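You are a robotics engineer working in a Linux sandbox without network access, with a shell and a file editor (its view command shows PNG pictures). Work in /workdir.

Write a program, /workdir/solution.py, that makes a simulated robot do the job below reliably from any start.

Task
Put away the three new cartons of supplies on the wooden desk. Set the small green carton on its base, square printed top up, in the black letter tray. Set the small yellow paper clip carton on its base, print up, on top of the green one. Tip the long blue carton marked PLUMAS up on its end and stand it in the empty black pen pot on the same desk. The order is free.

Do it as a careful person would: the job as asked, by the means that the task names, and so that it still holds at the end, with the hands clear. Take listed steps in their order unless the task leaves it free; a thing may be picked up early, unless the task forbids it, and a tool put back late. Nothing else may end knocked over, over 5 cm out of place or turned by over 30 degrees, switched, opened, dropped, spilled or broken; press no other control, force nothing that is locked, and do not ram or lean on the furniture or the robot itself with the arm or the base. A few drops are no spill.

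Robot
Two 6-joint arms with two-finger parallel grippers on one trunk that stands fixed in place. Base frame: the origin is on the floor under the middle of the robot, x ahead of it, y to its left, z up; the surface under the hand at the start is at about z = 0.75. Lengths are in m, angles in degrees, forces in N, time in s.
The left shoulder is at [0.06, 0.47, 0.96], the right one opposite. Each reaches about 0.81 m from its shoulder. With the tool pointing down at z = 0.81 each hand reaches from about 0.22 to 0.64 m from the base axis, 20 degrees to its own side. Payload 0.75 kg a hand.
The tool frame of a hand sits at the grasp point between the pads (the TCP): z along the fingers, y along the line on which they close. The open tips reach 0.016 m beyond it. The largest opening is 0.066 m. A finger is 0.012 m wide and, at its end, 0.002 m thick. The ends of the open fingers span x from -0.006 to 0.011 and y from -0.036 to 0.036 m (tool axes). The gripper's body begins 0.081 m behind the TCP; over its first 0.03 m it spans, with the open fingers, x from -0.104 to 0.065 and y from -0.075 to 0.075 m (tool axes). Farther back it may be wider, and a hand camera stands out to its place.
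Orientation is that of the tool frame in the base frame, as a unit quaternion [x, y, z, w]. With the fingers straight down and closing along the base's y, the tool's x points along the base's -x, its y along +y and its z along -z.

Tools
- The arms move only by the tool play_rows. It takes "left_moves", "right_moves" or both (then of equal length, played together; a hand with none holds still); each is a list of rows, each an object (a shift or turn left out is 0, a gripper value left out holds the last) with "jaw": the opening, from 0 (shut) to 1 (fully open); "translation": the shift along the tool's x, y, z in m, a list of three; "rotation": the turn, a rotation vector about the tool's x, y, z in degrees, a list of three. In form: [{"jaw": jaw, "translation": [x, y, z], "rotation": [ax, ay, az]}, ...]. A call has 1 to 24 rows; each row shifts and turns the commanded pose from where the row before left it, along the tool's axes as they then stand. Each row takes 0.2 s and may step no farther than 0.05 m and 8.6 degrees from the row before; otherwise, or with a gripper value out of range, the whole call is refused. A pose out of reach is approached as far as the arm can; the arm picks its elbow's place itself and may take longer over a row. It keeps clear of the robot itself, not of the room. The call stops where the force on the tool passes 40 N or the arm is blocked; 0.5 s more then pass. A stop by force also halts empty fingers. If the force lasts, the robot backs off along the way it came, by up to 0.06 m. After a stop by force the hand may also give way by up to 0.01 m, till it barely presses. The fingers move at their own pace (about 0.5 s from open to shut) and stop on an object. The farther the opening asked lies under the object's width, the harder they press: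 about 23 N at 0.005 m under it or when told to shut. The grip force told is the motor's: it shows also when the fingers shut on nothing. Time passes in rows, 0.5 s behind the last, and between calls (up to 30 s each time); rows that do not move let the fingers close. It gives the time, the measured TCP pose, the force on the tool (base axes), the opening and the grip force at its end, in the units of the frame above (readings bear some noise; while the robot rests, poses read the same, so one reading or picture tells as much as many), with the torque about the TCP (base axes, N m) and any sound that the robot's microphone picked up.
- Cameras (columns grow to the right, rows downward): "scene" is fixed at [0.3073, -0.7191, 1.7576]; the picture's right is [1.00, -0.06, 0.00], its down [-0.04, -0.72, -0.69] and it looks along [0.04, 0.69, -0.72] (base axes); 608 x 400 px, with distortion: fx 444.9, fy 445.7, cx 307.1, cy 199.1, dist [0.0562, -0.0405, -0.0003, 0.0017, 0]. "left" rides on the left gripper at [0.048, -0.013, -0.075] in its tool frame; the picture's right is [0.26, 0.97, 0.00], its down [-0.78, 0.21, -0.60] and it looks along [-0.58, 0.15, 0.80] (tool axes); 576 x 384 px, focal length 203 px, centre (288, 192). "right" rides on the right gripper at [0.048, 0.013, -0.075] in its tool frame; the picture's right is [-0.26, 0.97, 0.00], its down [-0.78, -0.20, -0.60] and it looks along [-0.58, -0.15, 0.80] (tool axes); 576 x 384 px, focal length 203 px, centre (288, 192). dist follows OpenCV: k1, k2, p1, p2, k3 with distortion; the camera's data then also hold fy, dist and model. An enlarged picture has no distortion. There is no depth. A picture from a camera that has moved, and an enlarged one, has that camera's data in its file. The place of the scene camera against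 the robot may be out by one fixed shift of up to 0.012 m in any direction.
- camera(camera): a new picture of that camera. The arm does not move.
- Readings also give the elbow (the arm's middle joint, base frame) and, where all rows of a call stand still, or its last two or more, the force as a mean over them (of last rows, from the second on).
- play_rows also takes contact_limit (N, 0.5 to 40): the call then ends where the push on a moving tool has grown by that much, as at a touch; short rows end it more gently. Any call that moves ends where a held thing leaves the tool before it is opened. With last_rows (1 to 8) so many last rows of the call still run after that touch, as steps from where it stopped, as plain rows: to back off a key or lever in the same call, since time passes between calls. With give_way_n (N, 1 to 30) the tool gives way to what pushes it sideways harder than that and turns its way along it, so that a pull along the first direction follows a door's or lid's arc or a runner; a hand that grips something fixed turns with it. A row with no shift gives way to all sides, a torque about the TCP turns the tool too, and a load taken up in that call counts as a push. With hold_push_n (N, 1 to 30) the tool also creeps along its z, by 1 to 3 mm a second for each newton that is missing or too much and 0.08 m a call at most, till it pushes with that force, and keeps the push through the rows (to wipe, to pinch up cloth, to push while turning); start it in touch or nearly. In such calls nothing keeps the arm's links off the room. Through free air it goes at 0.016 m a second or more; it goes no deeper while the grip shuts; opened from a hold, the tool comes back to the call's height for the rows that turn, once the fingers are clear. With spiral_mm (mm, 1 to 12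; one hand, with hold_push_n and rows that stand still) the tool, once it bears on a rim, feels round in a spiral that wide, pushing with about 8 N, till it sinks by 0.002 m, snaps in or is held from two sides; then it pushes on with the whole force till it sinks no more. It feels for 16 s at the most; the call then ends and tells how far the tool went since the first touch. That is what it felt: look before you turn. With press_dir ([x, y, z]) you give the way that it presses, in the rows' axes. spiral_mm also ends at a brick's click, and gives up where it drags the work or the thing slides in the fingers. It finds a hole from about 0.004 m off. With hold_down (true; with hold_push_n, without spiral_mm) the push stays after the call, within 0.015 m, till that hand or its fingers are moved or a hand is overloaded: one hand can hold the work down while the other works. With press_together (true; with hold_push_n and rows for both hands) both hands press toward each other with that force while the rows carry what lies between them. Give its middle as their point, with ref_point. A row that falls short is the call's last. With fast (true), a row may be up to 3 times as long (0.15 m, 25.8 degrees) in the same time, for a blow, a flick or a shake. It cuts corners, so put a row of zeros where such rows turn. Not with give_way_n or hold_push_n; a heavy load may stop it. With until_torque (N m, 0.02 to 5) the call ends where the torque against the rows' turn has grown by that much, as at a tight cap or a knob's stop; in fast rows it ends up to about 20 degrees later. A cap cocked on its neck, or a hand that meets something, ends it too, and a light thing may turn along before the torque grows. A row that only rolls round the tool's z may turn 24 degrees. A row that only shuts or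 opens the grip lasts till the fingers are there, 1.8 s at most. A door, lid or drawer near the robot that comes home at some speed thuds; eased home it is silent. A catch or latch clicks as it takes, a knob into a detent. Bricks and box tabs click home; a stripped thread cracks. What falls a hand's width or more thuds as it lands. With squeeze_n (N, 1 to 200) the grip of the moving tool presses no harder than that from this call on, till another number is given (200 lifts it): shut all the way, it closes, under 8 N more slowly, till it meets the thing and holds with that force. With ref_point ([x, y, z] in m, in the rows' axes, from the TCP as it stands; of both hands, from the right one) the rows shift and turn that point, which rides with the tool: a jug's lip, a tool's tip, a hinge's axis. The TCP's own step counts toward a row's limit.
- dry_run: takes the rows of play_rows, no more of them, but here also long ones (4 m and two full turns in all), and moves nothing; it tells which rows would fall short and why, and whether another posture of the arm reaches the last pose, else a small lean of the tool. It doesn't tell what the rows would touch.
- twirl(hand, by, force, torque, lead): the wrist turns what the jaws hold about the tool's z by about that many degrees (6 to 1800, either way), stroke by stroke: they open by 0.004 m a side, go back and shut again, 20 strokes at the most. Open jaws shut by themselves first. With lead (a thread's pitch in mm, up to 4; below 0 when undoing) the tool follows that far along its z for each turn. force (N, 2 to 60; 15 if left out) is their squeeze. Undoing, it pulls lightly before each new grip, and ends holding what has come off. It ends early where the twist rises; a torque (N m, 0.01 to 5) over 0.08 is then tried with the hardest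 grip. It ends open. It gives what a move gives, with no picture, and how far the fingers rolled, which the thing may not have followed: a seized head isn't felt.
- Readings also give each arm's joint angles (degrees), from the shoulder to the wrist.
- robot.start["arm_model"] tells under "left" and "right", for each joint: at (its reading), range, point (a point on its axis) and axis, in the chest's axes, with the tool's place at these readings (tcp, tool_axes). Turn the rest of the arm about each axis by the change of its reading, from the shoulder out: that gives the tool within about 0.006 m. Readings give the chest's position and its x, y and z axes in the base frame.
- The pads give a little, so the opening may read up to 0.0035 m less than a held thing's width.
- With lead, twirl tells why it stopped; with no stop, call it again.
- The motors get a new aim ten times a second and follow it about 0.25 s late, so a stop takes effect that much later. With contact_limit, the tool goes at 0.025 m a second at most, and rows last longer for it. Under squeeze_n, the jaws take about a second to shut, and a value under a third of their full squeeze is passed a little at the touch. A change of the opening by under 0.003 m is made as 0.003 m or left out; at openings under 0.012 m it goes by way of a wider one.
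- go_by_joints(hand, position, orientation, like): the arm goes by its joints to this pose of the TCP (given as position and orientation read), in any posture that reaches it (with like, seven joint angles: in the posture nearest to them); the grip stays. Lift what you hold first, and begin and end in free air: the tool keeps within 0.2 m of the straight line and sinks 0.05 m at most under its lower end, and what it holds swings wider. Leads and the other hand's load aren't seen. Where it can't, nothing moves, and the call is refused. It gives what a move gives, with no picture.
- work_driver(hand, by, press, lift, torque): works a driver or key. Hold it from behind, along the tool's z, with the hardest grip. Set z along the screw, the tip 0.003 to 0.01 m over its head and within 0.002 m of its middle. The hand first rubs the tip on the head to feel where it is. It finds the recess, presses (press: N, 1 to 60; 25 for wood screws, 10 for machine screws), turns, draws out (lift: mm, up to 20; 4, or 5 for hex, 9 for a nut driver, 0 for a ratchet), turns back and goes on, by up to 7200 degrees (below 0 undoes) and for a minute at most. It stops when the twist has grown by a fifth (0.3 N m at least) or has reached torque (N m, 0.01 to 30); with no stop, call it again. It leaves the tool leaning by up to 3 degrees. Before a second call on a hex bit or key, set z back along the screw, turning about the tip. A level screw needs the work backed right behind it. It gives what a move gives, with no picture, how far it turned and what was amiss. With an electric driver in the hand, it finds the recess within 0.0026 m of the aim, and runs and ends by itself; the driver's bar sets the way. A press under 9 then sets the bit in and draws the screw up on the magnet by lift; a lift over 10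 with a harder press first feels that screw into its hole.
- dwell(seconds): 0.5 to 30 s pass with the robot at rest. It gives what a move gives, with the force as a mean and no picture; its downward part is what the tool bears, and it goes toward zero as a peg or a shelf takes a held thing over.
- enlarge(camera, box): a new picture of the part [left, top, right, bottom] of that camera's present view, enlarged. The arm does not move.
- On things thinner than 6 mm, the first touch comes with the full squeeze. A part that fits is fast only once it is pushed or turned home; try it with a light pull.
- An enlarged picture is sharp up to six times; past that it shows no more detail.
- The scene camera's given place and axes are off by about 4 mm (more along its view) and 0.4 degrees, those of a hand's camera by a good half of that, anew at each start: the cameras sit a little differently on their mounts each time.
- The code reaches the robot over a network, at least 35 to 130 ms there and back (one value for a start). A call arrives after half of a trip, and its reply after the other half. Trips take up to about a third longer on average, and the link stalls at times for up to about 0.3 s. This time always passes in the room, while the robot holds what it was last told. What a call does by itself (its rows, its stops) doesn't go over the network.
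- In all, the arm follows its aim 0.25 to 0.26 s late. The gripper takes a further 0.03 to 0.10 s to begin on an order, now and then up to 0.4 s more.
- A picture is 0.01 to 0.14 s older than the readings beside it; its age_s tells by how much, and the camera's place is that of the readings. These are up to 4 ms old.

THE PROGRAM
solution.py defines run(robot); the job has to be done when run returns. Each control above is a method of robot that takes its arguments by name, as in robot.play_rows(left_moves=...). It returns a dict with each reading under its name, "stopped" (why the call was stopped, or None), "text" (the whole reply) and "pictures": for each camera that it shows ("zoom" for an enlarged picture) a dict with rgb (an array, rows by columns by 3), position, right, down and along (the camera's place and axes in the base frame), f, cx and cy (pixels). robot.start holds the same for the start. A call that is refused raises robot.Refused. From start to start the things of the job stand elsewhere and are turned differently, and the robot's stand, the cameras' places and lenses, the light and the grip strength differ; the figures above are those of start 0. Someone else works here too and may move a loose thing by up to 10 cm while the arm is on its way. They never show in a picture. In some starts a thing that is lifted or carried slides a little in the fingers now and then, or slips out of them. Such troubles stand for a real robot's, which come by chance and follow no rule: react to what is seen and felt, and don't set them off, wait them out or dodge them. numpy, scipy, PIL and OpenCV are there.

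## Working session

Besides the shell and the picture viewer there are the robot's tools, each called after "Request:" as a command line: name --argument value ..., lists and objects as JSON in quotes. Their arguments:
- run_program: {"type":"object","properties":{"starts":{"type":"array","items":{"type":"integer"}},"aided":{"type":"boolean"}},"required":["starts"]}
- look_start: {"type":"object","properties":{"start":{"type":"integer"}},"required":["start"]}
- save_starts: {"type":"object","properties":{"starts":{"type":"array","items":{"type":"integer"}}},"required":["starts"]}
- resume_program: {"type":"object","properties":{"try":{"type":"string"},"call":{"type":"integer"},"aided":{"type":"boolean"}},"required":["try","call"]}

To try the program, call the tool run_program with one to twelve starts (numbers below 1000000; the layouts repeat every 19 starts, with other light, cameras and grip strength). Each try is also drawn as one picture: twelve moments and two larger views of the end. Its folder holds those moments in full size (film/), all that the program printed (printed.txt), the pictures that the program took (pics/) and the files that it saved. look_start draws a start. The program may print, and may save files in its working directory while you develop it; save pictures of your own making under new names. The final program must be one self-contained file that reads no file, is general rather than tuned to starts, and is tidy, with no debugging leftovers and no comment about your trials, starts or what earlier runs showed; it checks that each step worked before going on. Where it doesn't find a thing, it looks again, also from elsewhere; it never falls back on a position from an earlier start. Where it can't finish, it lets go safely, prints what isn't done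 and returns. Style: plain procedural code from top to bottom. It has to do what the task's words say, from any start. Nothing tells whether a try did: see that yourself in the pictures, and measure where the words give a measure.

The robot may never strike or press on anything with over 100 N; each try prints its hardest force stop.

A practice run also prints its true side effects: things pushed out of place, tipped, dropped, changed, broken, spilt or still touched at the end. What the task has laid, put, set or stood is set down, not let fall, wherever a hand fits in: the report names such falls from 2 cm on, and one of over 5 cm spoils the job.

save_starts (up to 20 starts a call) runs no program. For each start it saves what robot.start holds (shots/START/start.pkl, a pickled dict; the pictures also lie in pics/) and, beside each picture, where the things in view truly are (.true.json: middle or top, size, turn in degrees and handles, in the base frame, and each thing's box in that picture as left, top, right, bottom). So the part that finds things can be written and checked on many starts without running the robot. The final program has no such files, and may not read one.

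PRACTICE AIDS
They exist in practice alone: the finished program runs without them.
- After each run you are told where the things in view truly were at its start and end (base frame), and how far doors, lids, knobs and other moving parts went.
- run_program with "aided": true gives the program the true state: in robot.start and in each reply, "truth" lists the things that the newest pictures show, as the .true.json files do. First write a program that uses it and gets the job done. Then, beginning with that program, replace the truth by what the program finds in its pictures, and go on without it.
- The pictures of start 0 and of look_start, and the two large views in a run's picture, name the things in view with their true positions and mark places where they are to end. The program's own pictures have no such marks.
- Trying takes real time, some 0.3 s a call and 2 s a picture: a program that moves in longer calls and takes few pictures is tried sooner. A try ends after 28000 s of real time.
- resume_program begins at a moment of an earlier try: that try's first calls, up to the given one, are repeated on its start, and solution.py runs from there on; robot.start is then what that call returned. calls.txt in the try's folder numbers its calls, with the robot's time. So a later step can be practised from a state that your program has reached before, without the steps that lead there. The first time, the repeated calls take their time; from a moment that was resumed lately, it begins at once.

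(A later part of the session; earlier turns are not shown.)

```bash
cd /workdir/dev && cat g.sh; ./g.sh 021_start188 52 72; echo; ./g.sh 021_start145 148 165; cat clear.py
```

```text
#!/bin/bash
# g.sh RUN from to [pattern]
awk -v a=$2 -v b=$3 '{i=substr($1,2)+0} i>=a&&i<=b' /workdir/runs/$1/trace.txt | grep -E "${4:-.}" | grep -v map_room | sed 's/\.0,/,/g;s/\.0\]/]/g;s/, /,/g;s/ [0-9]*s\]/]/;s/sight_//;s/miss(tool) //;s/ miss \[[^]]*\]//;s/ off \[.*//' | cut -c1-125
[52] load slid 0.1 lk 0.98 w 58.8 F 10.9 pad [0.3,2,-6.9] tilt 0.9 err [12,10,1] yaw 1.1 
[54] travel left [7,45,55,-6,65,-154] at [0.67,0.4,0.9] 
[55] load slid 1.3 lk 0.97 w 58.8 F 11.2 pad [0.2,2.3,-6.8] tilt 1.0 err [9,15,-0] yaw 1.5 
[57] fit_outline 0.57 moved 4 err [-11,10,-32] yaw -2.0 
[57] fit_outline 0.57 moved 4 err [-11,10,-32] yaw -2.0 
[58] glide [-1,-0.1,1.2] dz -1.4 ang 0.5 F [3,0,5] 
[59] load slid 1.0 lk 0.98 w 58.8 F 11.5 pad [0.2,2.1,-6.8] tilt 0.5 err [10,14,-0] yaw 0.7 
[60] glide [3.2,1.5,-2.5] dz 3.4 ang 0.4 F [-15,3,5] 
[61] glide [2.8,0.4,-2.8] dz 3.5 ang 1.0 F [8,-1,5] 
[62] glide [3.4,-0.1,-4.1] dz 5.0 ang 0.6 F [-3,1,7] 
[63] glide [4.5,-0.1,-4.9] dz 6.0 ang 0.9 F [5,0,6] 
[64] glide [6,1.2,-6.5] dz 8.0 ang 1.0 F [-19,4,7] 
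[65] glide [7,1.7,-8.9] dz 10.6 ang 1.2 F [-5,1,10] 
[65] lower_till_touch True at -0.4 
[66] ease_off d [0,-0.3,-0.2] 
[67] set_jaw d [-0.6,0.4,-0.2] 
[68] glide [1.9,1.7,-0.6] dz 1.2 ang 0.5 F [11,-1,-6] 
[69] carton left green moved 1.7 lk 0.98 tilt 1.8 z 0.7725 err [11,14,-1] yaw 1.1 
[71] fit_outline 0.60 moved 12 err [-17,12,-33] yaw -0.5 
[71] fit_outline 0.60 moved 12 err [-17,12,-33] yaw -0.5 

[148] load slid 0.1 lk 0.96 w 53.3 F 19.6 pad [-41.8,0.4,-0.9] tilt 0.2 err [1,4,1] yaw -18.8 FOOT r 31.9 z 78 
[149] glide [-0.5,0.5,-0.6] dz 0.4 ang 0.3 F [-6,-6,8] 
[150] glide [0.1,-0.7,0.4] dz -0.1 ang 0.1 F [-6,-6,8] 
[151] glide [-0.5,0,0.6] dz 0.5 ang 0.2 F [-7,-5,8] 
[152] glide [-3.2,-0.4,0.2] dz 3.2 ang 0.3 F [-5,-7,14] 
[153] glide [-6,-1,-0.2] dz 5.9 ang 0.8 F [-4,-5,18] 
[153] lower_till_touch True at 0.9 
[154] ease_off d [-0.1,0.1,-0.1] 
[155] set_jaw d [-0.1,0,0.1] 
[156] glide [3.6,0.1,1] dz -3.4 ang 0.6 F [-5,-1,-8] 
[157] carton left blue moved 1.1 lk 0.98 tilt 0.1 z 0.8319 err [1,3,1] yaw 25.0 
[160] travel left [-5,-39,108,5,89,-9] at [0.28,0.45,1.16] 
[160] put_away blue None (10.8s)
[162] travel left [13,41,61,1,77,-2] at [0.58,0.33,0.88] 
[163] carton left yellow moved 1.0 lk 0.95 tilt 0.5 z 0.8079 err [8,7,1] yaw 0.6 
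[165] travel left [-5,-39,108,5,89,-9] at [0.28,0.45,1.16] 
from off import *
import sys
for d in sorted(glob.glob(f'/workdir/runs/{sys.argv[1]}/log.pkl')):
    L=pickle.load(open(d,'rb')); st=L[0][2]; ch=np.array(st['chest axes']).T; known['stand']=frame(ch,st['chest position']-ch@[0,0,.96]); T={}
    for n,k,r in L:
        if isinstance(r,dict):
            for t in r.get('truth') or []: T.setdefault(t['name'],t)
    T={**C.truth(int(d.split('start')[1].split('/')[0])%19),**T}
    N=tpose(T['notepad']); ob={'phone':(N@shift([.257,.046,.04]),np.array([.2,.19,.09])),'pot':(shift(T['pen pot']['centre']),None),'tray':(shift([0,0,.0325])@tpose(T['letter tray']),TRAY)}
    if 'print computer' in T: ob['mon']=(tpose(T['print computer'])@shift([0,-.01,.046]),np.array([.45,.04,.27]))
    if 'computer mouse' in T: ob['mouse']=(tpose(T['computer mouse']),np.array([.055,.1,.034]))
    best={}; prev=st
    for i,(n,k,r) in enumerate(L):
        if n not in('play_rows','go_by_joints') or isinstance(r,str): continue
        for h in SIDE:
            a,b=read_joints(h,prev),read_joints(h,r)
            if abs(a-b).max()<.02: continue
            B=arm_balls(h,np.linspace(a,b,25))[0]
            for m,(P,s) in ob.items():
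                if m=='pot': g=post_distance(B,P[:3,3],.04,.848)
                elif m=='tray': g=np.hypot((abs((B-P[:3,3])@P[:3,:2])-s[:2]/2).max(-1),np.maximum(B[...,2]-.815,0))
                else: g=box_distance(B,P,s)
                g=g-BALL_RADII; best[m]=min(best.get(m,(9,)),(g.min(),i,int(g.min(0).argmin())))
        prev=r
    print(d.split('/')[3],' '.join(f'{m} {v[0]*1000:.0f}@{v[1]}b{v[2]}' for m,v in best.items() if v[0]<float(sys.argv[2] if len(sys.argv)>2 else .03)))
```

View /workdir/runs/021_start188/film.png

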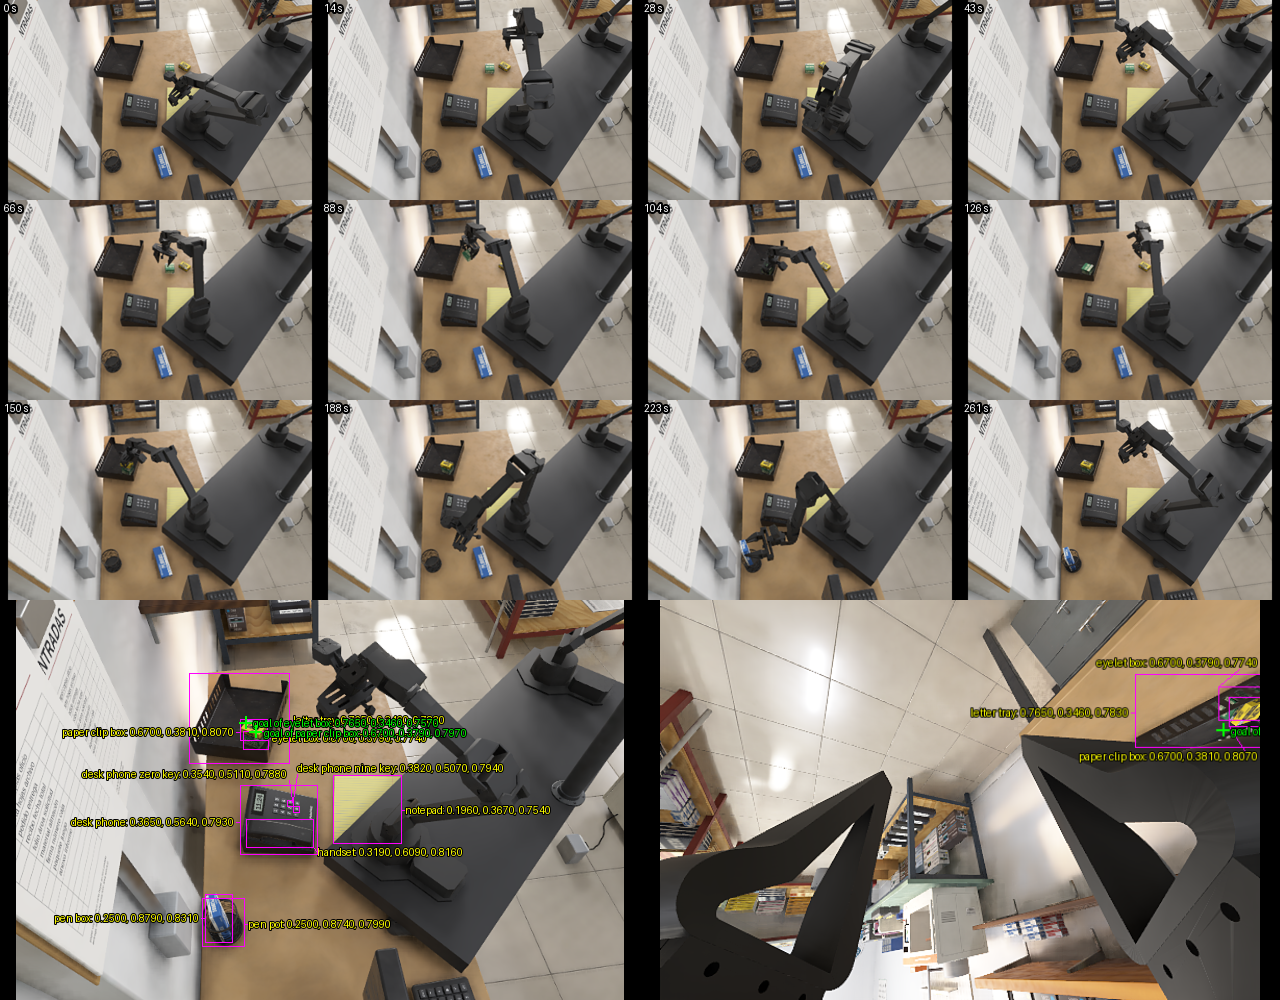

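```bash
cd /workdir/dev && ./g.sh 021_start145 95 147 'plan_move|travel|pot|STOP'; ls ../runs/021_start145/film; grep -n '^\[15[0-6]' ../runs/021_start145/trace.txt | head -2; for s in 202 221; do grep 'plan_move blue' ../runs/021_start$s/trace.txt | tail -1; done
```

```text
[100] travel left [-5,-39,108,5,89,-9] at [0.28,0.45,1.16] 
[100] plan_move blue cost 9.3 left z [0.14,0,-0.99] x [0.99,0,0.14] 
[101] travel left [-76,-20,123,0,73,5] at [0.13,0.71,1.01] 
[102] pot moved 11.2 lk 0.37 err [1,2,-49] yaw 58.0 
[103] plan_move blue cost 17.9 left z [0.14,0,-0.99] x [0.99,0,0.14] 
[104] travel left [-94,-0,138,3,52,13] at [0.06,0.69,0.86] 
[115] STOP play_rows stopped in row 10 (left hand): the held thing left the tool; the commanded pose is now the measured one
[120] travel left [-5,-39,108,5,89,-9] at [0.28,0.45,1.16] 
[121] travel left [-5,-39,108,5,89,-9] at [0.28,0.45,1.16] 
[122] travel right [15,-37,104,-5,92,9] at [0.28,-0.45,1.16] 
[126] spot scene blue [-0.02,0.75,0.762] err [12,10,0] yaw 0.2 lk 0.99 
[126] plan_move blue cost 21.6 left z [-0.14,0,-0.99] x [0.99,0,-0.14] 
[128] travel left [-105,8,127,9,42,-57] at [-0,0.78,0.86] 
[141] travel left [-9,-8,132,-30,99,147] at [0.19,0.57,0.98] 
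[142] pot moved 0.9 lk 0.4 err [1,3,-49] yaw 58.0 
[143] travel left [-47,23,126,-82,103,148] at [0.12,0.79,1] 
00_0s.png
01_14s.png
02_30s.png
03_42s.png
04_68s.png
05_88s.png
06_109s.png
07_132s.png
08_164s.png
09_196s.png
10_235s.png
11_274s.png
141:[150 239s] glide miss(tool) [0.1, -0.7, 0.4] dz -0.1 ang 0.1 F [-6.0, -6.0, 8.0] 
142:[151 240s] glide miss(tool) [-0.5, 0.0, 0.6] dz 0.5 ang 0.2 F [-7.0, -5.0, 8.0] 
[148 244s] plan_move blue cost 18.9 left z [0.0, 0.0, -1.0] x [1.0, 0.0, 0.0] 
[131 195s] plan_move blue cost 9.1 left z [0.0, 0.0, -1.0] x [1.0, 0.0, 0.0] 
```

View /workdir/runs/021_start145/film.png

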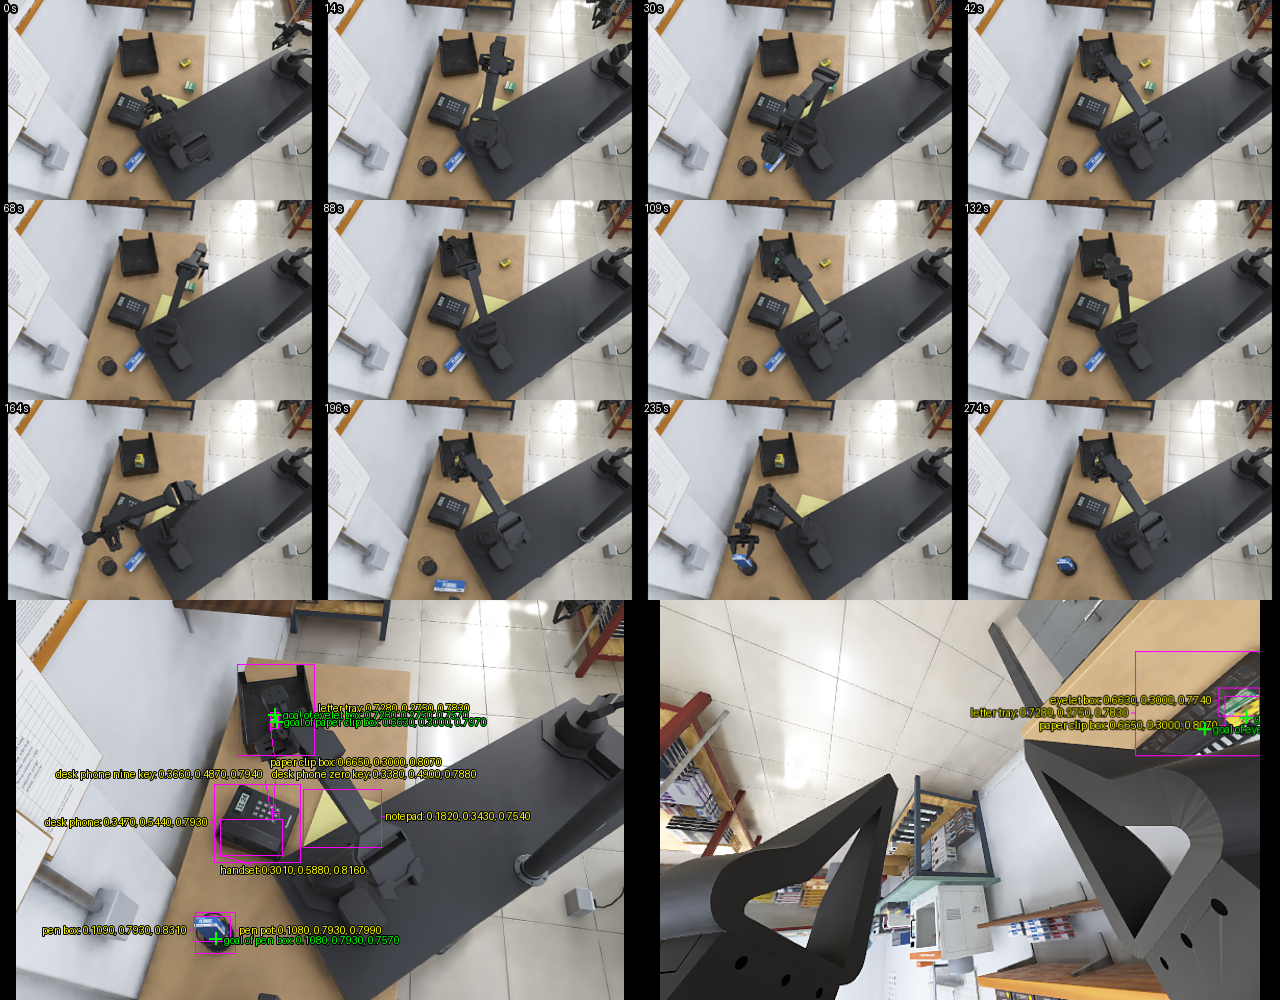

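```bash
cd /workdir/dev && python3 build.py final && python3 lint.py; awk 'length>120' sol.py; cmp sol.py ../solution.py && cp sol.py final_v2.py; wc ../solution.py; grep -n 'open(\|pickle\|truth\|import' ../solution.py; ls ../runs | sed 's/.*start//' | sort -nu | tail -5; cat p1_geo.py p2_pic.py
```

```text
unused run
attempt UNDEFINED ['trouble', 'arguments']
1827 lines
 1826 10694 92298 ../solution.py
6:import itertools
8:import cv2
9:import numpy as np
10:from scipy import ndimage
11:from scipy.optimize import least_squares
12:from scipy.spatial import KDTree
13:from scipy.spatial.transform import Rotation
198
202
207
213
221

# ---------------------------------------------------------------- poses and kinematics

def shift(offset):
    offset = np.asarray(offset, float)
    pose = np.tile(np.eye(4), offset.shape[:-1] + (1, 1))
    pose[..., :3, 3] = offset
    return pose


def lifted(pose, height):
    return shift([0, 0, height]) @ pose


def turn(axis, angle):
    pose = np.tile(np.eye(4), np.shape(angle) + (1, 1))
    i, j = (axis + 1) % 3, (axis + 2) % 3
    pose[..., i, i] = pose[..., j, j] = np.cos(angle)
    pose[..., j, i] = np.sin(angle)
    pose[..., i, j] = -np.sin(angle)
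    return pose


def frame(axes, origin=(0, 0, 0)):
    pose = shift(origin)
    pose[:3, :3] = axes
    return pose


def apply(pose, points):
    return points @ pose[:3, :3].T + pose[:3, 3]


def rotation_between(first, second):
    """The turn from one pose to another as a rotation vector in base axes."""
    return Rotation.from_matrix(second[:3, :3] @ first[:3, :3].T).as_rotvec()


def apart(first, second):
    """Distance and angle between two poses."""
    return np.linalg.norm(first[:3, 3] - second[:3, 3]), np.linalg.norm(rotation_between(first, second))


def nudged(pose, rotation, offset):
    """The pose turned about its own origin and shifted, both in base axes."""
    return frame(Rotation.from_rotvec(rotation).as_matrix() @ pose[:3, :3], pose[:3, 3] + offset)


def pointing_down(heading, tilt):
    """The tool with its fingers down, then tilted toward a heading."""
    return turn(2, heading) @ turn(1, np.pi - tilt)


def heading_from(hand, point):
    return np.arctan2(point[1] - SHOULDER[hand][1], point[0] - SHOULDER[hand][0])


def arm_frames(hand, joints):
    """Elbow, wrist and tool for one or many postures, in the robot's own frame."""
    q, sign = np.moveaxis(joints, -1, 0), -SIDE[hand]
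    elbow = shift(SHOULDER[hand]) @ turn(2, sign * q[0]) @ turn(1, q[1] + ELBOW_BEND) @ shift([0, 0, UPPER_ARM])
    wrist = elbow @ turn(1, q[2] - ELBOW_BEND) @ shift([0, 0, FOREARM])
    tool = wrist @ turn(2, sign * q[3]) @ turn(1, q[4]) @ turn(2, sign * q[5]) @ shift([0, 0, HAND])
    return elbow, wrist, tool


def postures_for(hand, poses):
    """Both wrist solutions for one or many tool poses; NaN where the pose is out of reach."""
    poses, sign = np.linalg.inv(known["stand"]) @ poses, -SIDE[hand]
    x, y, z = np.moveaxis(poses[..., :3, 3] - HAND * poses[..., :3, 2] - SHOULDER[hand], -1, 0)
    cosine = (x * x + y * y + z * z - UPPER_ARM ** 2 - FOREARM ** 2) / (2 * UPPER_ARM * FOREARM)
    bend, heading = np.arccos(np.where(abs(cosine) < 1, cosine, np.nan)), np.arctan2(y, x)
    lean = np.arctan2(np.hypot(x, y), z) - np.arctan2(FOREARM * np.sin(bend), UPPER_ARM + FOREARM * cosine)
    wrist = turn(1, -lean - bend) @ turn(2, -heading) @ poses
    return np.stack([np.stack([sign * heading, lean - ELBOW_BEND, bend + ELBOW_BEND,
                               sign * np.arctan2(flip * wrist[..., 1, 2], flip * wrist[..., 0, 2]),
                               flip * np.arccos(np.clip(wrist[..., 2, 2], -1, 1)),
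                               sign * np.arctan2(flip * wrist[..., 2, 1], -flip * wrist[..., 2, 0])], -1)
                     for flip in (1, -1)], -2)


def read_joints(hand, reading):
    return np.radians(np.delete(reading[hand + "_joint angles"], 2))


def read_pose(hand, reading):
    return frame(Rotation.from_quat(reading[hand + "_orientation"]).as_matrix(), reading[hand + "_position"])


def true_pose(hand, reading, offsets):
    """Where the tool is if the joints stand that far from their readings."""
    as_read, as_is = arm_frames(hand, read_joints(hand, reading) + np.outer([0, 1], offsets))[2]
    return known["stand"] @ read_pose(hand, reading) @ np.linalg.inv(as_read) @ as_is


def tool_pose(hand):
    return true_pose(hand, known["reading"], known["offsets"][hand])


def posture(hand):
    return read_joints(hand, known["reading"]) + known["offsets"][hand]


def arm_balls(hand, joints):
    """Middles of the balls that enclose the gripper, the forearm and the upper arm, and the tool's pose."""
    elbow, wrist, tool = (known["stand"] @ part for part in arm_frames(hand, joints))
    balls = HAND_BALLS[:, :3] * [1, -SIDE[hand], 1]
    gripper = balls @ np.swapaxes(tool[..., :3, :3], -1, -2) + tool[..., None, :3, 3]
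    elbow, wrist, along = elbow[..., None, :3, 3], wrist[..., None, :3, 3], np.linspace(0, 0.84, 7)[:, None]
    links = [elbow + along * (wrist - elbow), elbow + along * (SHOULDER[hand] - elbow)]
    return np.concatenate([gripper] + links, -2), tool


# ---------------------------------------------------------------- pictures

def eye_of(picture):
    return frame(np.column_stack([picture["right"], picture["down"], picture["along"]]), picture["position"])


def placed(view):
    """The view with its camera where the latest calibration puts it."""
    hand = view["camera"]
    if hand == "scene":
        return dict(view, eye=shift(known["scene_shift"]) @ eye_of(view))
    return dict(view, eye=true_pose(hand, view["reading"], known["offsets"][hand]) @ known["mount"][hand])


def views_of(camera):
    return [placed(view) for view in known["views"] if view["camera"] == camera]


def project(view, points):
    """Pixel column and row of points; points behind the camera land far outside the picture."""
    local = (points - view["eye"][:3, 3]) @ view["eye"][:3, :3]
    x, y = (local[..., i] / np.maximum(local[..., 2], 1e-3) for i in (0, 1))
    if view.get("dist") is not None:
        k1, k2, p1, p2, k3 = view["dist"]
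        r = np.minimum(x * x + y * y, 1.5)
        gain = 1 + r * (k1 + r * (k2 + r * k3))
        x, y = (x * gain + 2 * p1 * x * y + p2 * (r + 2 * x * x), y * gain + 2 * p2 * x * y + p1 * (r + 2 * y * y))
    pixels = np.stack([view["f"] * x + view["cx"], view.get("fy", view["f"]) * y + view["cy"]], -1) - 0.5
    return np.clip(pixels, -2e4, 2e4)


def at_height(view, pixel, height):
    """The point at a given height that a pixel shows."""
    ray = view["eye"][:3, :3] @ [(pixel[0] - view["cx"]) / view["f"], (pixel[1] - view["cy"]) / view["f"], 1]
    return view["eye"][:3, 3] + ray * (height - view["eye"][2, 3]) / min(ray[2], -1e-3)


def pixels_per_metre(view, point):
    return view["f"] / max((point - view["eye"][:3, 3]) @ view["eye"][:3, 2], 0.02)


def sample(image, pixels):
    """The image at a two-dimensional array of pixels, zero outside it."""
    return cv2.remap(image.astype(np.float32, copy=False), pixels.astype(np.float32), None, cv2.INTER_LINEAR)


def blur(image, sigma):
    return cv2.GaussianBlur(image.astype(np.float32), (0, 0), float(np.clip(sigma, 0.4, 25)))


def disc(radius):
    return cv2.getStructuringElement(cv2.MORPH_ELLIPSE, (2 * int(radius) + 1,) * 2)


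def paint_out(mask, view, corners):
    cv2.fillConvexPoly(mask, cv2.convexHull(np.round(project(view, corners)).astype(np.int32)), 0)


def unblocked(view):
    """1 where the picture shows the room, 0 where the robot is in the way."""
    mask, reading = np.ones(view["rgb"].shape[:2], np.uint8), view["reading"]
    for hand in SIDE:
        if hand == view["camera"]:
            tool = view["eye"] @ np.linalg.inv(known["mount"][hand])
            for side in (1, -1):
                paint_out(mask, view, apply(tool, (FINGER + [0, reading[hand + "_width"] / 2, 0]) * [1, side, 1]))
            continue
        middles = arm_balls(hand, read_joints(hand, reading) + known["offsets"][hand])[0]
        for middle, radius in zip(np.vstack([middles, SHOULDER[hand], SHOULDER[hand] - [0, 0, 0.07]]),
                                  np.r_[BALL_RADII + 0.015, 0.08, 0.09]):
            if (middle - view["eye"][:3, 3]) @ view["eye"][:3, 2] > 0.1:
                centre = np.round(project(view, middle)).astype(int).tolist()
                cv2.circle(mask, centre, int(radius * pixels_per_metre(view, middle)), 0, -1)
    return mask


def view_from(camera, picture):
    view = placed(dict(picture, camera=camera, reading=known["reading"]))
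    return dict(view, open=unblocked(view))


def take_view(robot, camera):
    return view_from(camera, robot.camera(camera=camera)["pictures"][camera])


def take_close_up(robot, camera, point, radius):
    """An enlarged picture of what lies within a radius of a point."""
    view = view_from(camera, known["lens"][camera])
    full = np.array(view["rgb"].shape[1::-1])
    half = full / 2 * np.clip(2 * radius * pixels_per_metre(view, point) / full[1], 1 / 6, 0.95)
    middle = np.clip(project(view, point), half, full - half)
    box = np.round(np.r_[middle - half, middle + half]).astype(int).tolist()
    return view_from(camera, robot.enlarge(camera=camera, box=box)["pictures"]["zoom"])


def hide(view, corners):
    """The view without the part that a thing with these corners covers."""
    mask = view["open"].copy()
    paint_out(mask, view, corners)
    return dict(view, open=mask)


def past_load(view):
    for hand, (name, in_tool) in known["held"].items():
        view = hide(view, apply(tool_pose(hand) @ in_tool, CORNERS * (SIZE[name] + 0.003)))
    return view


def past_pot(view):
    if "pot" not in known["poses"] or view["camera"] == "scene":
        return view
    foot = known["poses"]["pot"][:3, 3]
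    front = foot + CIRCLE[CIRCLE @ (view["eye"][:3, 3] - foot) > 0] * (POT_RADIUS + 0.002)
    corners = np.vstack([front + [0, 0, height] for height in np.linspace(0, POT_HEIGHT + 0.004, 8)])
    ahead = (corners - view["eye"][:3, 3]) @ view["eye"][:3, 2] > 0.01
    return hide(view, corners[ahead]) if ahead.any() else view


def hue_saturation_value(view):
    return np.moveaxis(cv2.cvtColor(blur(view["rgb"], 0.6) / 255, cv2.COLOR_RGB2HSV), -1, 0)


def wood_and_dark(view):
    """Masks of the bare desk and of the dark things, which are all that stands tall on or over it."""
    hue, saturation, value = hue_saturation_value(view)
    wood = (hue > 24) & (hue < 48) & (saturation > 0.24) & (saturation < 0.68) & (value > 0.33)
    printed = (hue > 46) & (hue < 235) & (saturation > 0.33) & (value > 0.33)
    return wood, ~(wood | printed | (value > 0.58))


# ---------------------------------------------------------------- calibration

def calibrate_mount(hand, views):
    """Shift the hand's camera so that the fingertips lie where its pictures show them."""
    brightest = blur(np.max([view["rgb"].max(2) for view in views], 0), 0.7)
    outlines, along = TIP_OUTLINES * [1, -SIDE[hand], 1], np.linspace(0.15, 0.9, 12)[:, None, None, None]
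    points = (outlines[:, :-1] + along * np.diff(outlines, axis=1)).reshape(12, 6, 3)
    view, moved = dict(views[0], eye=known["mount"][hand]), np.zeros(3)
    for reach in (16, 8, 4, 3):
        pixels = project(view, points - moved)
        lines = pixels[-1] - pixels[0]
        outward = lines[:, ::-1] * [-SIDE[hand], SIDE[hand]] / np.linalg.norm(lines, axis=1, keepdims=True)
        pixels, outward = pixels.reshape(-1, 2), np.tile(outward, (12, 1))
        steps = np.arange(-reach, reach, 0.25)
        profiles = sample(brightest, pixels[:, None] + steps[:, None] * outward[:, None])
        rises = profiles[:, 4:] - profiles[:, :-4]
        edges, clear = pixels + steps[rises.argmax(1) + 2, None] * outward, rises.max(1) > 12

        def misses(offset):
            across = ((project(view, points.reshape(-1, 3) - offset) - edges) * outward).sum(1)
            return np.r_[across[clear], offset / 0.01]

        moved = least_squares(misses, moved, loss="cauchy", x_scale=0.001).x
    known["mount"][hand] = shift(moved) @ known["mount"][hand]


def resting(name, pose, surface=DESK):
    """The pose set down flat on the face that is lowest."""
    axis = np.argmax(abs(pose[2, :3]))
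    level = Rotation.align_vectors([[0, 0, np.sign(pose[2, axis])]], [pose[:3, axis]])[0].as_rotvec()
    return nudged(pose, level, [0, 0, surface + SIZE[name][axis] / 2 - pose[2, 3]])


def calibrate_joints(hand):
    """Find the joint offsets with which the cartons that this hand has seen lie flat and stay where they are."""
    sightings = known["sightings"][hand]

    def seen_with(offsets):
        return [true_pose(hand, reading, offsets) @ in_tool for _, reading, in_tool in sightings]

    before = seen_with(known["offsets"][hand])
    unmoved = [i for i in range(1, len(before))
               if sightings[i - 1][0] == sightings[i][0] and np.less(apart(*before[i - 1:i + 1]), [0.025, 0.15]).all()]

    def misses(offsets):
        rows, poses = [offsets / np.radians([0.7, 0.7, 0.8, 1.5, 1.5, 3.5])], seen_with(offsets)
        for (name, _, _), pose in zip(sightings, poses):
            flat = resting(name, pose)
            rows += [rotation_between(pose, flat) / 0.01, [(pose[2, 3] - flat[2, 3]) / 0.0015]]
        for i in unmoved:
            rows += [rotation_between(poses[i - 1], poses[i])[2:] / 0.01, (poses[i] - poses[i - 1])[:3, 3] / 0.0015]
        return np.concatenate(rows)

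    rough = least_squares(misses, known["offsets"][hand], loss="soft_l1", f_scale=2, x_scale=0.01).x
    known["offsets"][hand] = least_squares(misses, rough, loss="cauchy", f_scale=3, x_scale=0.01).x
```

Request:
run_program --starts '[300,301,302,303,304,305,306,307,308,309,310,311]'

```text
start 300: the program ran to its end; ended at 291 s after 173 calls; force stops 1, the hardest at 40 N; side effects: none; picture: runs/022_start300/film.png
truly, at the start (base frame, m): eyelet box middle [0.265, -0.219, 0.77], turned 114.0 degrees; letter tray middle [0.635, -0.462, 0.782], turned 136.0 degrees; paper clip box middle [0.349, -0.486, 0.763], turned 101.0 degrees; pen box middle [0.573, 0.385, 0.762], turned 13.0 degrees; pen pot middle [0.73, 0.363, 0.799], turned 105.0 degrees; notepad middle [0.358, 0.038, 0.754], turned -13.0 degrees; desk phone zero key middle [0.569, 0.002, 0.788], slid to -0.0 (shut 0.0, open 0.002); desk phone nine key middle [0.583, -0.022, 0.794], slid to -0.0 (shut 0.0, open 0.002); handset middle [0.625, 0.09, 0.816], turned -102.0 degrees; desk phone middle [0.617, 0.026, 0.793], turned -103.0 degrees
truly, at the end (base frame, m): eyelet box middle [0.65, -0.457, 0.774], turned 15.0 degrees; letter tray middle [0.635, -0.462, 0.783], turned 136.0 degrees; paper clip box middle [0.656, -0.458, 0.807], turned 16.0 degrees; pen box middle [0.734, 0.362, 0.831], turned -85.0 degrees; pen pot middle [0.73, 0.363, 0.799], turned 105.0 degrees; computer mouse middle [0.354, 0.389, 0.769], turned -101.0 degrees; print computer middle [0.48, 0.754, 0.931], turned -93.0 degrees
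truly, parts that move: desk phone zero key slides from 0 (shut) to 2 (open) mm: -0 at the start, -0 to -0 on the way, -0 at the end; desk phone nine key slides from 0 (shut) to 2 (open) mm: -0 at the start, -0 to -0 on the way, -0 at the end; print computer print key slides from 0 (shut) to 3 (open) mm: -0 at the start, -0 to -0 on the way, -0 at the end; print computer power switch turns from 0 (shut) to 50 (open) degrees: -0 at the start, -0 to -0 on the way, -0 at the end
Trouble: the right arm was stopped: stopped in row 10 (right hand): the force on the tool passed its limit at 40 N (the readings are from after the stop); the commanded pose is now the measured one.

start 301: the program ran to its end; ended at 261 s after 148 calls; force stops 0; side effects: none; picture: runs/022_start301/film.png
truly, at the start (base frame, m): eyelet box middle [0.272, -0.145, 0.77], turned -133.0 degrees; letter tray middle [0.64, -0.332, 0.782], turned 101.0 degrees; paper clip box middle [0.374, -0.381, 0.763], turned -30.0 degrees; pen box middle [0.504, 0.423, 0.762], turned -54.0 degrees; pen pot middle [0.763, 0.29, 0.799], turned 133.0 degrees; notepad middle [0.334, 0.094, 0.754], turned -15.0 degrees; desk phone zero key middle [0.543, 0.049, 0.788], slid to -0.0 (shut 0.0, open 0.002); desk phone nine key middle [0.557, 0.025, 0.794], slid to -0.0 (shut 0.0, open 0.002); handset middle [0.603, 0.136, 0.816], turned -105.0 degrees; desk phone middle [0.593, 0.073, 0.793], turned -105.0 degrees; computer mouse middle [0.343, 0.444, 0.769], turned -103.0 degrees
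truly, at the end (base frame, m): eyelet box middle [0.686, -0.299, 0.774], turned 131.0 degrees; letter tray middle [0.64, -0.332, 0.783], turned 101.0 degrees; paper clip box middle [0.688, -0.3, 0.807], turned 41.0 degrees; pen box middle [0.767, 0.293, 0.831], turned 118.0 degrees; pen pot middle [0.763, 0.29, 0.799], turned 133.0 degrees; computer mouse middle [0.343, 0.444, 0.769], turned -103.0 degrees
truly, parts that move: desk phone zero key slides from 0 (shut) to 2 (open) mm: -0 at the start, -0 to -0 on the way, -0 at the end; desk phone nine key slides from 0 (shut) to 2 (open) mm: -0 at the start, -0 to -0 on the way, -0 at the end; print computer print key slides from 0 (shut) to 3 (open) mm: -0 at the start, -0 to -0 on the way, -0 at the end

start 302: the program ran to its end; ended at 271 s after 152 calls; force stops 0; side effects: none; picture: runs/022_start302/film.png
truly, at the start (base frame, m): eyelet box middle [0.46, 0.191, 0.77], turned 43.0 degrees; letter tray middle [0.771, 0.348, 0.782], turned 32.0 degrees; paper clip box middle [0.401, 0.104, 0.763], turned 180.0 degrees; pen box middle [0.075, 0.704, 0.762], turned -31.0 degrees; pen pot middle [0.25, 0.874, 0.799], turned 175.0 degrees; notepad middle [0.196, 0.367, 0.754], turned 40.0 degrees; desk phone zero key middle [0.354, 0.511, 0.788], slid to -0.0 (shut 0.0, open 0.002); handset middle [0.319, 0.609, 0.816], turned -50.0 degrees; desk phone nine key middle [0.382, 0.507, 0.794], slid to -0.0 (shut 0.0, open 0.002); desk phone middle [0.365, 0.564, 0.793], turned -50.0 degrees; computer mouse middle [-0.082, 0.569, 0.769], turned -48.0 degrees
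truly, at the end (base frame, m): eyelet box middle [0.699, 0.386, 0.774], turned 108.0 degrees; letter tray middle [0.771, 0.348, 0.783], turned 32.0 degrees; paper clip box middle [0.701, 0.386, 0.807], turned -162.0 degrees; pen box middle [0.25, 0.875, 0.831], turned -47.0 degrees; pen pot middle [0.25, 0.874, 0.799], turned 175.0 degrees; handset middle [0.319, 0.609, 0.816], turned -50.0 degrees; desk phone middle [0.365, 0.564, 0.793], turned -50.0 degrees; notepad middle [0.196, 0.367, 0.754], turned 40.0 degrees
truly, parts that move: desk phone zero key slides from 0 (shut) to 2 (open) mm: -0 at the start, -0 to -0 on the way, -0 at the end; desk phone nine key slides from 0 (shut) to 2 (open) mm: -0 at the start, -0 to -0 on the way, -0 at the end; top desk pedestal drawer slides from 0 (shut) to 405 (open) mm: 0 at the start, 0 to 0 on the way, 0 at the end; middle desk pedestal drawer slides from 0 (shut) to 405 (open) mm: 0 at the start, 0 to 0 on the way, 0 at the end

start 303: the program ran to its end; ended at 242 s after 144 calls; force stops 0; side effects: none; picture: runs/022_start303/film.png
truly, at the start (base frame, m): eyelet box middle [0.287, -0.168, 0.77], turned -47.0 degrees; letter tray middle [0.707, -0.253, 0.782], turned -6.0 degrees; paper clip box middle [0.267, -0.337, 0.763], turned 30.0 degrees; pen box middle [0.524, 0.475, 0.762], turned -120.0 degrees; pen pot middle [0.806, 0.457, 0.799], turned -122.0 degrees; notepad middle [0.374, 0.152, 0.754], turned -10.0 degrees; desk phone zero key middle [0.586, 0.125, 0.788], slid to -0.0 (shut 0.0, open 0.002); desk phone nine key middle [0.601, 0.102, 0.794], slid to -0.0 (shut 0.0, open 0.002); handset middle [0.638, 0.216, 0.816], turned -100.0 degrees; desk phone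 middle [0.634, 0.152, 0.793], turned -100.0 degrees
truly, at the end (base frame, m): eyelet box middle [0.667, -0.325, 0.774], turned 86.0 degrees; letter tray middle [0.707, -0.253, 0.783], turned -6.0 degrees; paper clip box middle [0.668, -0.327, 0.807], turned 176.0 degrees; pen box middle [0.809, 0.458, 0.831], turned 97.0 degrees; pen pot middle [0.806, 0.457, 0.799], turned -122.0 degrees; computer mouse middle [0.353, 0.502, 0.769], turned -98.0 degrees
truly, parts that move: desk phone zero key slides from 0 (shut) to 2 (open) mm: -0 at the start, -0 to -0 on the way, -0 at the end; desk phone nine key slides from 0 (shut) to 2 (open) mm: -0 at the start, -0 to -0 on the way, -0 at the end; top desk pedestal drawer slides from 0 (shut) to 405 (open) mm: 0 at the start, 0 to 0 on the way, 0 at the end; print computer print key slides from 0 (shut) to 3 (open) mm: -0 at the start, -0 to -0 on the way, -0 at the end

start 304: the program ran to its end; ended at 239 s after 145 calls; force stops 0; side effects: none; picture: runs/022_start304/film.png
truly, at the start (base frame, m): eyelet box middle [0.231, -0.086, 0.77], turned 67.0 degrees; letter tray middle [0.649, -0.272, 0.782], turned -13.0 degrees; paper clip box middle [0.356, -0.248, 0.763], turned -1.0 degrees; pen box middle [0.379, 0.376, 0.762], turned 9.0 degrees; pen pot middle [0.652, 0.409, 0.799], turned 12.0 degrees; notepad middle [0.34, 0.132, 0.754], turned -13.0 degrees; desk phone zero key middle [0.55, 0.094, 0.788], slid to -0.0 (shut 0.0, open 0.002); desk phone nine key middle [0.565, 0.07, 0.794], slid to -0.0 (shut 0.0, open 0.002); handset middle [0.607, 0.182, 0.816], turned -103.0 degrees; desk phone middle [0.599, 0.119, 0.793], turned -103.0 degrees; computer mouse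 middle [0.338, 0.483, 0.769], turned -101.0 degrees
truly, at the end (base frame, m): eyelet box middle [0.63, -0.304, 0.774], turned -45.0 degrees; letter tray middle [0.649, -0.272, 0.783], turned -13.0 degrees; paper clip box middle [0.632, -0.304, 0.807], turned -135.0 degrees; pen box middle [0.656, 0.41, 0.831], turned 36.0 degrees; pen pot middle [0.653, 0.409, 0.799], turned 12.0 degrees; computer mouse middle [0.338, 0.483, 0.769], turned -101.0 degrees
truly, parts that move: desk phone zero key slides from 0 (shut) to 2 (open) mm: -0 at the start, -0 to -0 on the way, -0 at the end; desk phone nine key slides from 0 (shut) to 2 (open) mm: -0 at the start, -0 to -0 on the way, -0 at the end; print computer print key slides from 0 (shut) to 3 (open) mm: -0 at the start, -0 to -0 on the way, -0 at the end

start 305: the program ran to its end; ended at 252 s after 143 calls; force stops 0; side effects: none; picture: runs/022_start305/film.png
truly, at the start (base frame, m): eyelet box middle [0.302, -0.283, 0.77], turned -70.0 degrees; letter tray middle [0.698, -0.33, 0.782], turned 89.0 degrees; paper clip box middle [0.251, -0.515, 0.763], turned 148.0 degrees; pen box middle [0.591, 0.169, 0.762], turned 73.0 degrees; pen pot middle [0.752, 0.212, 0.799], turned -179.0 degrees; notepad middle [0.365, -0.052, 0.754], turned -13.0 degrees; desk phone zero key middle [0.576, -0.089, 0.788], slid to -0.0 (shut 0.0, open 0.002); handset middle [0.633, -0.001, 0.816], turned -103.0 degrees; desk phone nine key middle [0.59, -0.113, 0.794], slid to -0.0 (shut 0.0, open 0.002); computer mouse middle [0.363, 0.299, 0.769], turned -101.0 degrees; desk phone middle [0.625, -0.065, 0.793], turned -103.0 degrees
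truly, at the end (base frame, m): eyelet box middle [0.643, -0.324, 0.774], turned -153.0 degrees; letter tray middle [0.698, -0.33, 0.783], turned 89.0 degrees; paper clip box middle [0.64, -0.322, 0.807], turned 28.0 degrees; pen box middle [0.751, 0.207, 0.831], turned -139.0 degrees; pen pot middle [0.752, 0.212, 0.799], turned -179.0 degrees; computer mouse middle [0.363, 0.299, 0.769], turned -101.0 degrees
truly, parts that move: desk phone zero key slides from 0 (shut) to 2 (open) mm: -0 at the start, -0 to -0 on the way, -0 at the end; desk phone nine key slides from 0 (shut) to 2 (open) mm: -0 at the start, -0 to -0 on the way, -0 at the end; print computer print key slides from 0 (shut) to 3 (open) mm: -0 at the start, -0 to -0 on the way, -0 at the end

start 306: the program ran to its end; ended at 246 s after 159 calls; force stops 0; side effects: none; picture: runs/022_start306/film.png
truly, at the start (base frame, m): eyelet box middle [0.383, -0.117, 0.77], turned 15.0 degrees; letter tray middle [0.695, -0.296, 0.782], turned 45.0 degrees; paper clip box middle [0.323, -0.283, 0.763], turned -47.0 degrees; pen box middle [0.421, 0.407, 0.762], turned 175.0 degrees; pen pot middle [0.741, 0.468, 0.799], turned 62.0 degrees; notepad middle [0.398, 0.172, 0.754], turned -9.0 degrees; desk phone zero key middle [0.611, 0.148, 0.788], slid to -0.0 (shut 0.0, open 0.002); desk phone nine key middle [0.627, 0.126, 0.794], slid to -0.0 (shut 0.0, open 0.002); handset middle [0.661, 0.24, 0.816], turned -99.0 degrees; desk phone middle [0.658, 0.176, 0.793], turned -99.0 degrees
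truly, at the end (base frame, m): eyelet box middle [0.644, -0.302, 0.774], turned -46.0 degrees; letter tray middle [0.695, -0.296, 0.783], turned 45.0 degrees; paper clip box middle [0.646, -0.302, 0.807], turned -136.0 degrees; pen box middle [0.742, 0.468, 0.831], turned 106.0 degrees; pen pot middle [0.741, 0.468, 0.799], turned 62.0 degrees; computer mouse middle [0.372, 0.521, 0.769], turned -97.0 degrees
truly, parts that move: desk phone zero key slides from 0 (shut) to 2 (open) mm: -0 at the start, -0 to -0 on the way, -0 at the end; desk phone nine key slides from 0 (shut) to 2 (open) mm: -0 at the start, -0 to -0 on the way, -0 at the end; print computer print key slides from 0 (shut) to 3 (open) mm: -0 at the start, -0 to -0 on the way, -0 at the end
Trouble: the right arm was stopped: stopped in row 7 (right hand): the held thing left the tool; the commanded pose is now the measured one.

start 307: the program ran to its end; ended at 254 s after 149 calls; force stops 0; side effects: none; picture: runs/022_start307/film.png
truly, at the start (base frame, m): eyelet box middle [0.273, -0.182, 0.77], turned 13.0 degrees; letter tray middle [0.57, -0.353, 0.782], turned 106.0 degrees; paper clip box middle [0.282, -0.398, 0.763], turned 155.0 degrees; pen box middle [0.557, 0.402, 0.762], turned 9.0 degrees; pen pot middle [0.711, 0.407, 0.799], turned 166.0 degrees; notepad middle [0.342, 0.086, 0.754], turned -14.0 degrees; desk phone zero key middle [0.553, 0.046, 0.788], slid to -0.0 (shut 0.0, open 0.002); desk phone nine key middle [0.566, 0.022, 0.794], slid to -0.0 (shut 0.0, open 0.002); handset middle [0.61, 0.133, 0.816], turned -103.0 degrees
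truly, at the end (base frame, m): eyelet box middle [0.591, -0.345, 0.774], turned 47.0 degrees; letter tray middle [0.57, -0.353, 0.783], turned 106.0 degrees; paper clip box middle [0.591, -0.346, 0.807], turned 48.0 degrees; pen box middle [0.713, 0.407, 0.831], turned 11.0 degrees; pen pot middle [0.711, 0.407, 0.799], turned 166.0 degrees; print computer middle [0.531, 0.743, 0.931], turned -94.0 degrees
truly, parts that move: desk phone zero key slides from 0 (shut) to 2 (open) mm: -0 at the start, -0 to -0 on the way, -0 at the end; desk phone nine key slides from 0 (shut) to 2 (open) mm: -0 at the start, -0 to -0 on the way, -0 at the end; print computer print key slides from 0 (shut) to 3 (open) mm: -0 at the start, -0 to -0 on the way, -0 at the end

start 308: the program ran to its end; ended at 241 s after 142 calls; force stops 0; side effects: none; picture: runs/022_start308/film.png
truly, at the start (base frame, m): eyelet box middle [0.475, -0.285, 0.77], turned -178.0 degrees; letter tray middle [0.733, -0.331, 0.782], turned -123.0 degrees; paper clip box middle [0.37, -0.352, 0.763], turned 70.0 degrees; pen box middle [0.592, 0.356, 0.762], turned -100.0 degrees; pen pot middle [0.707, 0.313, 0.799], turned -105.0 degrees; notepad middle [0.445, 0.099, 0.754], turned -11.0 degrees
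truly, at the end (base frame, m): eyelet box middle [0.67, -0.304, 0.774], turned -65.0 degrees; letter tray middle [0.733, -0.331, 0.783], turned -123.0 degrees; paper clip box middle [0.666, -0.304, 0.807], turned 26.0 degrees; pen box middle [0.706, 0.312, 0.831], turned 93.0 degrees; pen pot middle [0.707, 0.313, 0.799], turned -105.0 degrees; computer mouse middle [0.43, 0.449, 0.769], turned -99.0 degrees
truly, parts that move: desk phone nine key slides from 0 (shut) to 2 (open) mm: -0 at the start, -0 to -0 on the way, -0 at the end; desk phone zero key slides from 0 (shut) to 2 (open) mm: -0 at the start, -0 to -0 on the way, -0 at the end

start 309: the program ran to its end; ended at 227 s after 138 calls; force stops 0; side effects: none; picture: runs/022_start309/film.png
truly, at the start (base frame, m): eyelet box middle [0.33, -0.126, 0.77], turned -95.0 degrees; letter tray middle [0.67, -0.274, 0.782], turned 64.0 degrees; paper clip box middle [0.4, -0.366, 0.763], turned -57.0 degrees; pen box middle [0.551, 0.415, 0.762], turned -11.0 degrees; pen pot middle [0.697, 0.353, 0.799], turned -176.0 degrees; notepad middle [0.335, 0.154, 0.754], turned -5.0 degrees; desk phone zero key middle [0.549, 0.146, 0.788], slid to -0.0 (shut 0.0, open 0.002); desk phone nine key middle [0.566, 0.125, 0.794], slid to -0.0 (shut 0.0, open 0.002); handset middle [0.592, 0.241, 0.816], turned -95.0 degrees; desk phone middle [0.594, 0.178, 0.793], turned -95.0 degrees
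truly, at the end (base frame, m): eyelet box middle [0.613, -0.238, 0.774], turned -27.0 degrees; letter tray middle [0.67, -0.274, 0.783], turned 64.0 degrees; paper clip box middle [0.619, -0.238, 0.807], turned -117.0 degrees; pen box middle [0.7, 0.351, 0.831], turned 45.0 degrees; pen pot middle [0.697, 0.353, 0.799], turned -176.0 degrees; computer mouse middle [0.283, 0.5, 0.769], turned -93.0 degrees
truly, parts that move: desk phone zero key slides from 0 (shut) to 2 (open) mm: -0 at the start, -0 to -0 on the way, -0 at the end; desk phone nine key slides from 0 (shut) to 2 (open) mm: -0 at the start, -0 to -0 on the way, -0 at the end; print computer print key slides from 0 (shut) to 3 (open) mm: -0 at the start, -0 to -0 on the way, -0 at the end

start 310: the program ran to its end; ended at 241 s after 152 calls; force stops 0; side effects: none; picture: runs/022_start310/film.png
truly, at the start (base frame, m): eyelet box middle [0.26, -0.245, 0.77], turned 136.0 degrees; letter tray middle [0.685, -0.287, 0.782], turned 137.0 degrees; paper clip box middle [0.352, -0.286, 0.763], turned 82.0 degrees; pen box middle [0.562, 0.331, 0.762], turned 156.0 degrees; pen pot middle [0.738, 0.349, 0.799], turned 134.0 degrees; notepad middle [0.339, 0.144, 0.754], turned -10.0 degrees; desk phone zero key middle [0.551, 0.116, 0.788], slid to -0.0 (shut 0.0, open 0.002); desk phone nine key middle [0.566, 0.093, 0.794], slid to -0.0 (shut 0.0, open 0.002); handset middle [0.603, 0.207, 0.816], turned -100.0 degrees; desk phone middle [0.599, 0.143, 0.793], turned -100.0 degrees
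truly, at the end (base frame, m): eyelet box middle [0.628, -0.327, 0.774], turned 47.0 degrees; letter tray middle [0.685, -0.287, 0.783], turned 137.0 degrees; paper clip box middle [0.628, -0.329, 0.807], turned 47.0 degrees; pen box middle [0.74, 0.349, 0.831], turned 149.0 degrees; pen pot middle [0.738, 0.349, 0.799], turned 135.0 degrees; computer mouse middle [0.32, 0.494, 0.769], turned -98.0 degrees
truly, parts that move: desk phone zero key slides from 0 (shut) to 2 (open) mm: -0 at the start, -0 to -0 on the way, -0 at the end; desk phone nine key slides from 0 (shut) to 2 (open) mm: -0 at the start, -0 to -0 on the way, -0 at the end; top desk pedestal drawer slides from 0 (shut) to 405 (open) mm: 0 at the start, 0 to 0 on the way, 0 at the end

start 311: the program ran to its end; ended at 269 s after 166 calls; force stops 0; side effects: none; picture: runs/022_start311/film.png
truly, at the start (base frame, m): eyelet box middle [0.337, -0.124, 0.77], turned -157.0 degrees; letter tray middle [0.656, -0.307, 0.782], turned -121.0 degrees; paper clip box middle [0.36, -0.215, 0.763], turned 72.0 degrees; pen box middle [0.39, 0.39, 0.762], turned 159.0 degrees; pen pot middle [0.769, 0.37, 0.799], turned 9.0 degrees; notepad middle [0.35, 0.149, 0.754], turned -6.0 degrees; desk phone zero key middle [0.564, 0.136, 0.788], slid to -0.0 (shut 0.0, open 0.002); desk phone nine key middle [0.581, 0.115, 0.794], slid to -0.0 (shut 0.0, open 0.002); handset middle [0.61, 0.231, 0.816], turned -96.0 degrees; desk phone middle [0.61, 0.167, 0.793], turned -96.0 degrees; computer mouse middle [0.306, 0.497, 0.769], turned -94.0 degrees
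truly, at the end (base frame, m): eyelet box middle [0.634, -0.285, 0.774], turned -92.0 degrees; letter tray middle [0.656, -0.307, 0.783], turned -121.0 degrees; paper clip box middle [0.635, -0.283, 0.807], turned 179.0 degrees; pen box middle [0.769, 0.369, 0.831], turned -153.0 degrees; pen pot middle [0.769, 0.37, 0.799], turned 9.0 degrees; computer mouse middle [0.306, 0.497, 0.769], turned -94.0 degrees
truly, parts that move: desk phone zero key slides from 0 (shut) to 2 (open) mm: -0 at the start, -0 to -0 on the way, -0 at the end; desk phone nine key slides from 0 (shut) to 2 (open) mm: -0 at the start, -0 to -0 on the way, -0 at the end
Trouble: the right arm was stopped: stopped in row 8 (right hand): the held thing left the tool; the commanded pose is now the measured one.
```

```bash
cd /workdir/runs/022_start300 && ls; ls film; grep -n -i 'stop' calls.txt | cut -c1-250; head -3 calls.txt | cut -c1-200; wc calls.txt; ls pics | wc -l
```

```text
calls.txt
film
film.png
pics
printed.txt
solution.py
00_0s.png
01_16s.png
02_32s.png
03_56s.png
04_76s.png
05_91s.png
06_111s.png
07_134s.png
08_162s.png
09_194s.png
10_246s.png
11_291s.png
1 4.8 s play_rows
2 8.8 s play_rows
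3 9.7 s go_by_joints
 173  692 3437 calls.txt
146
```

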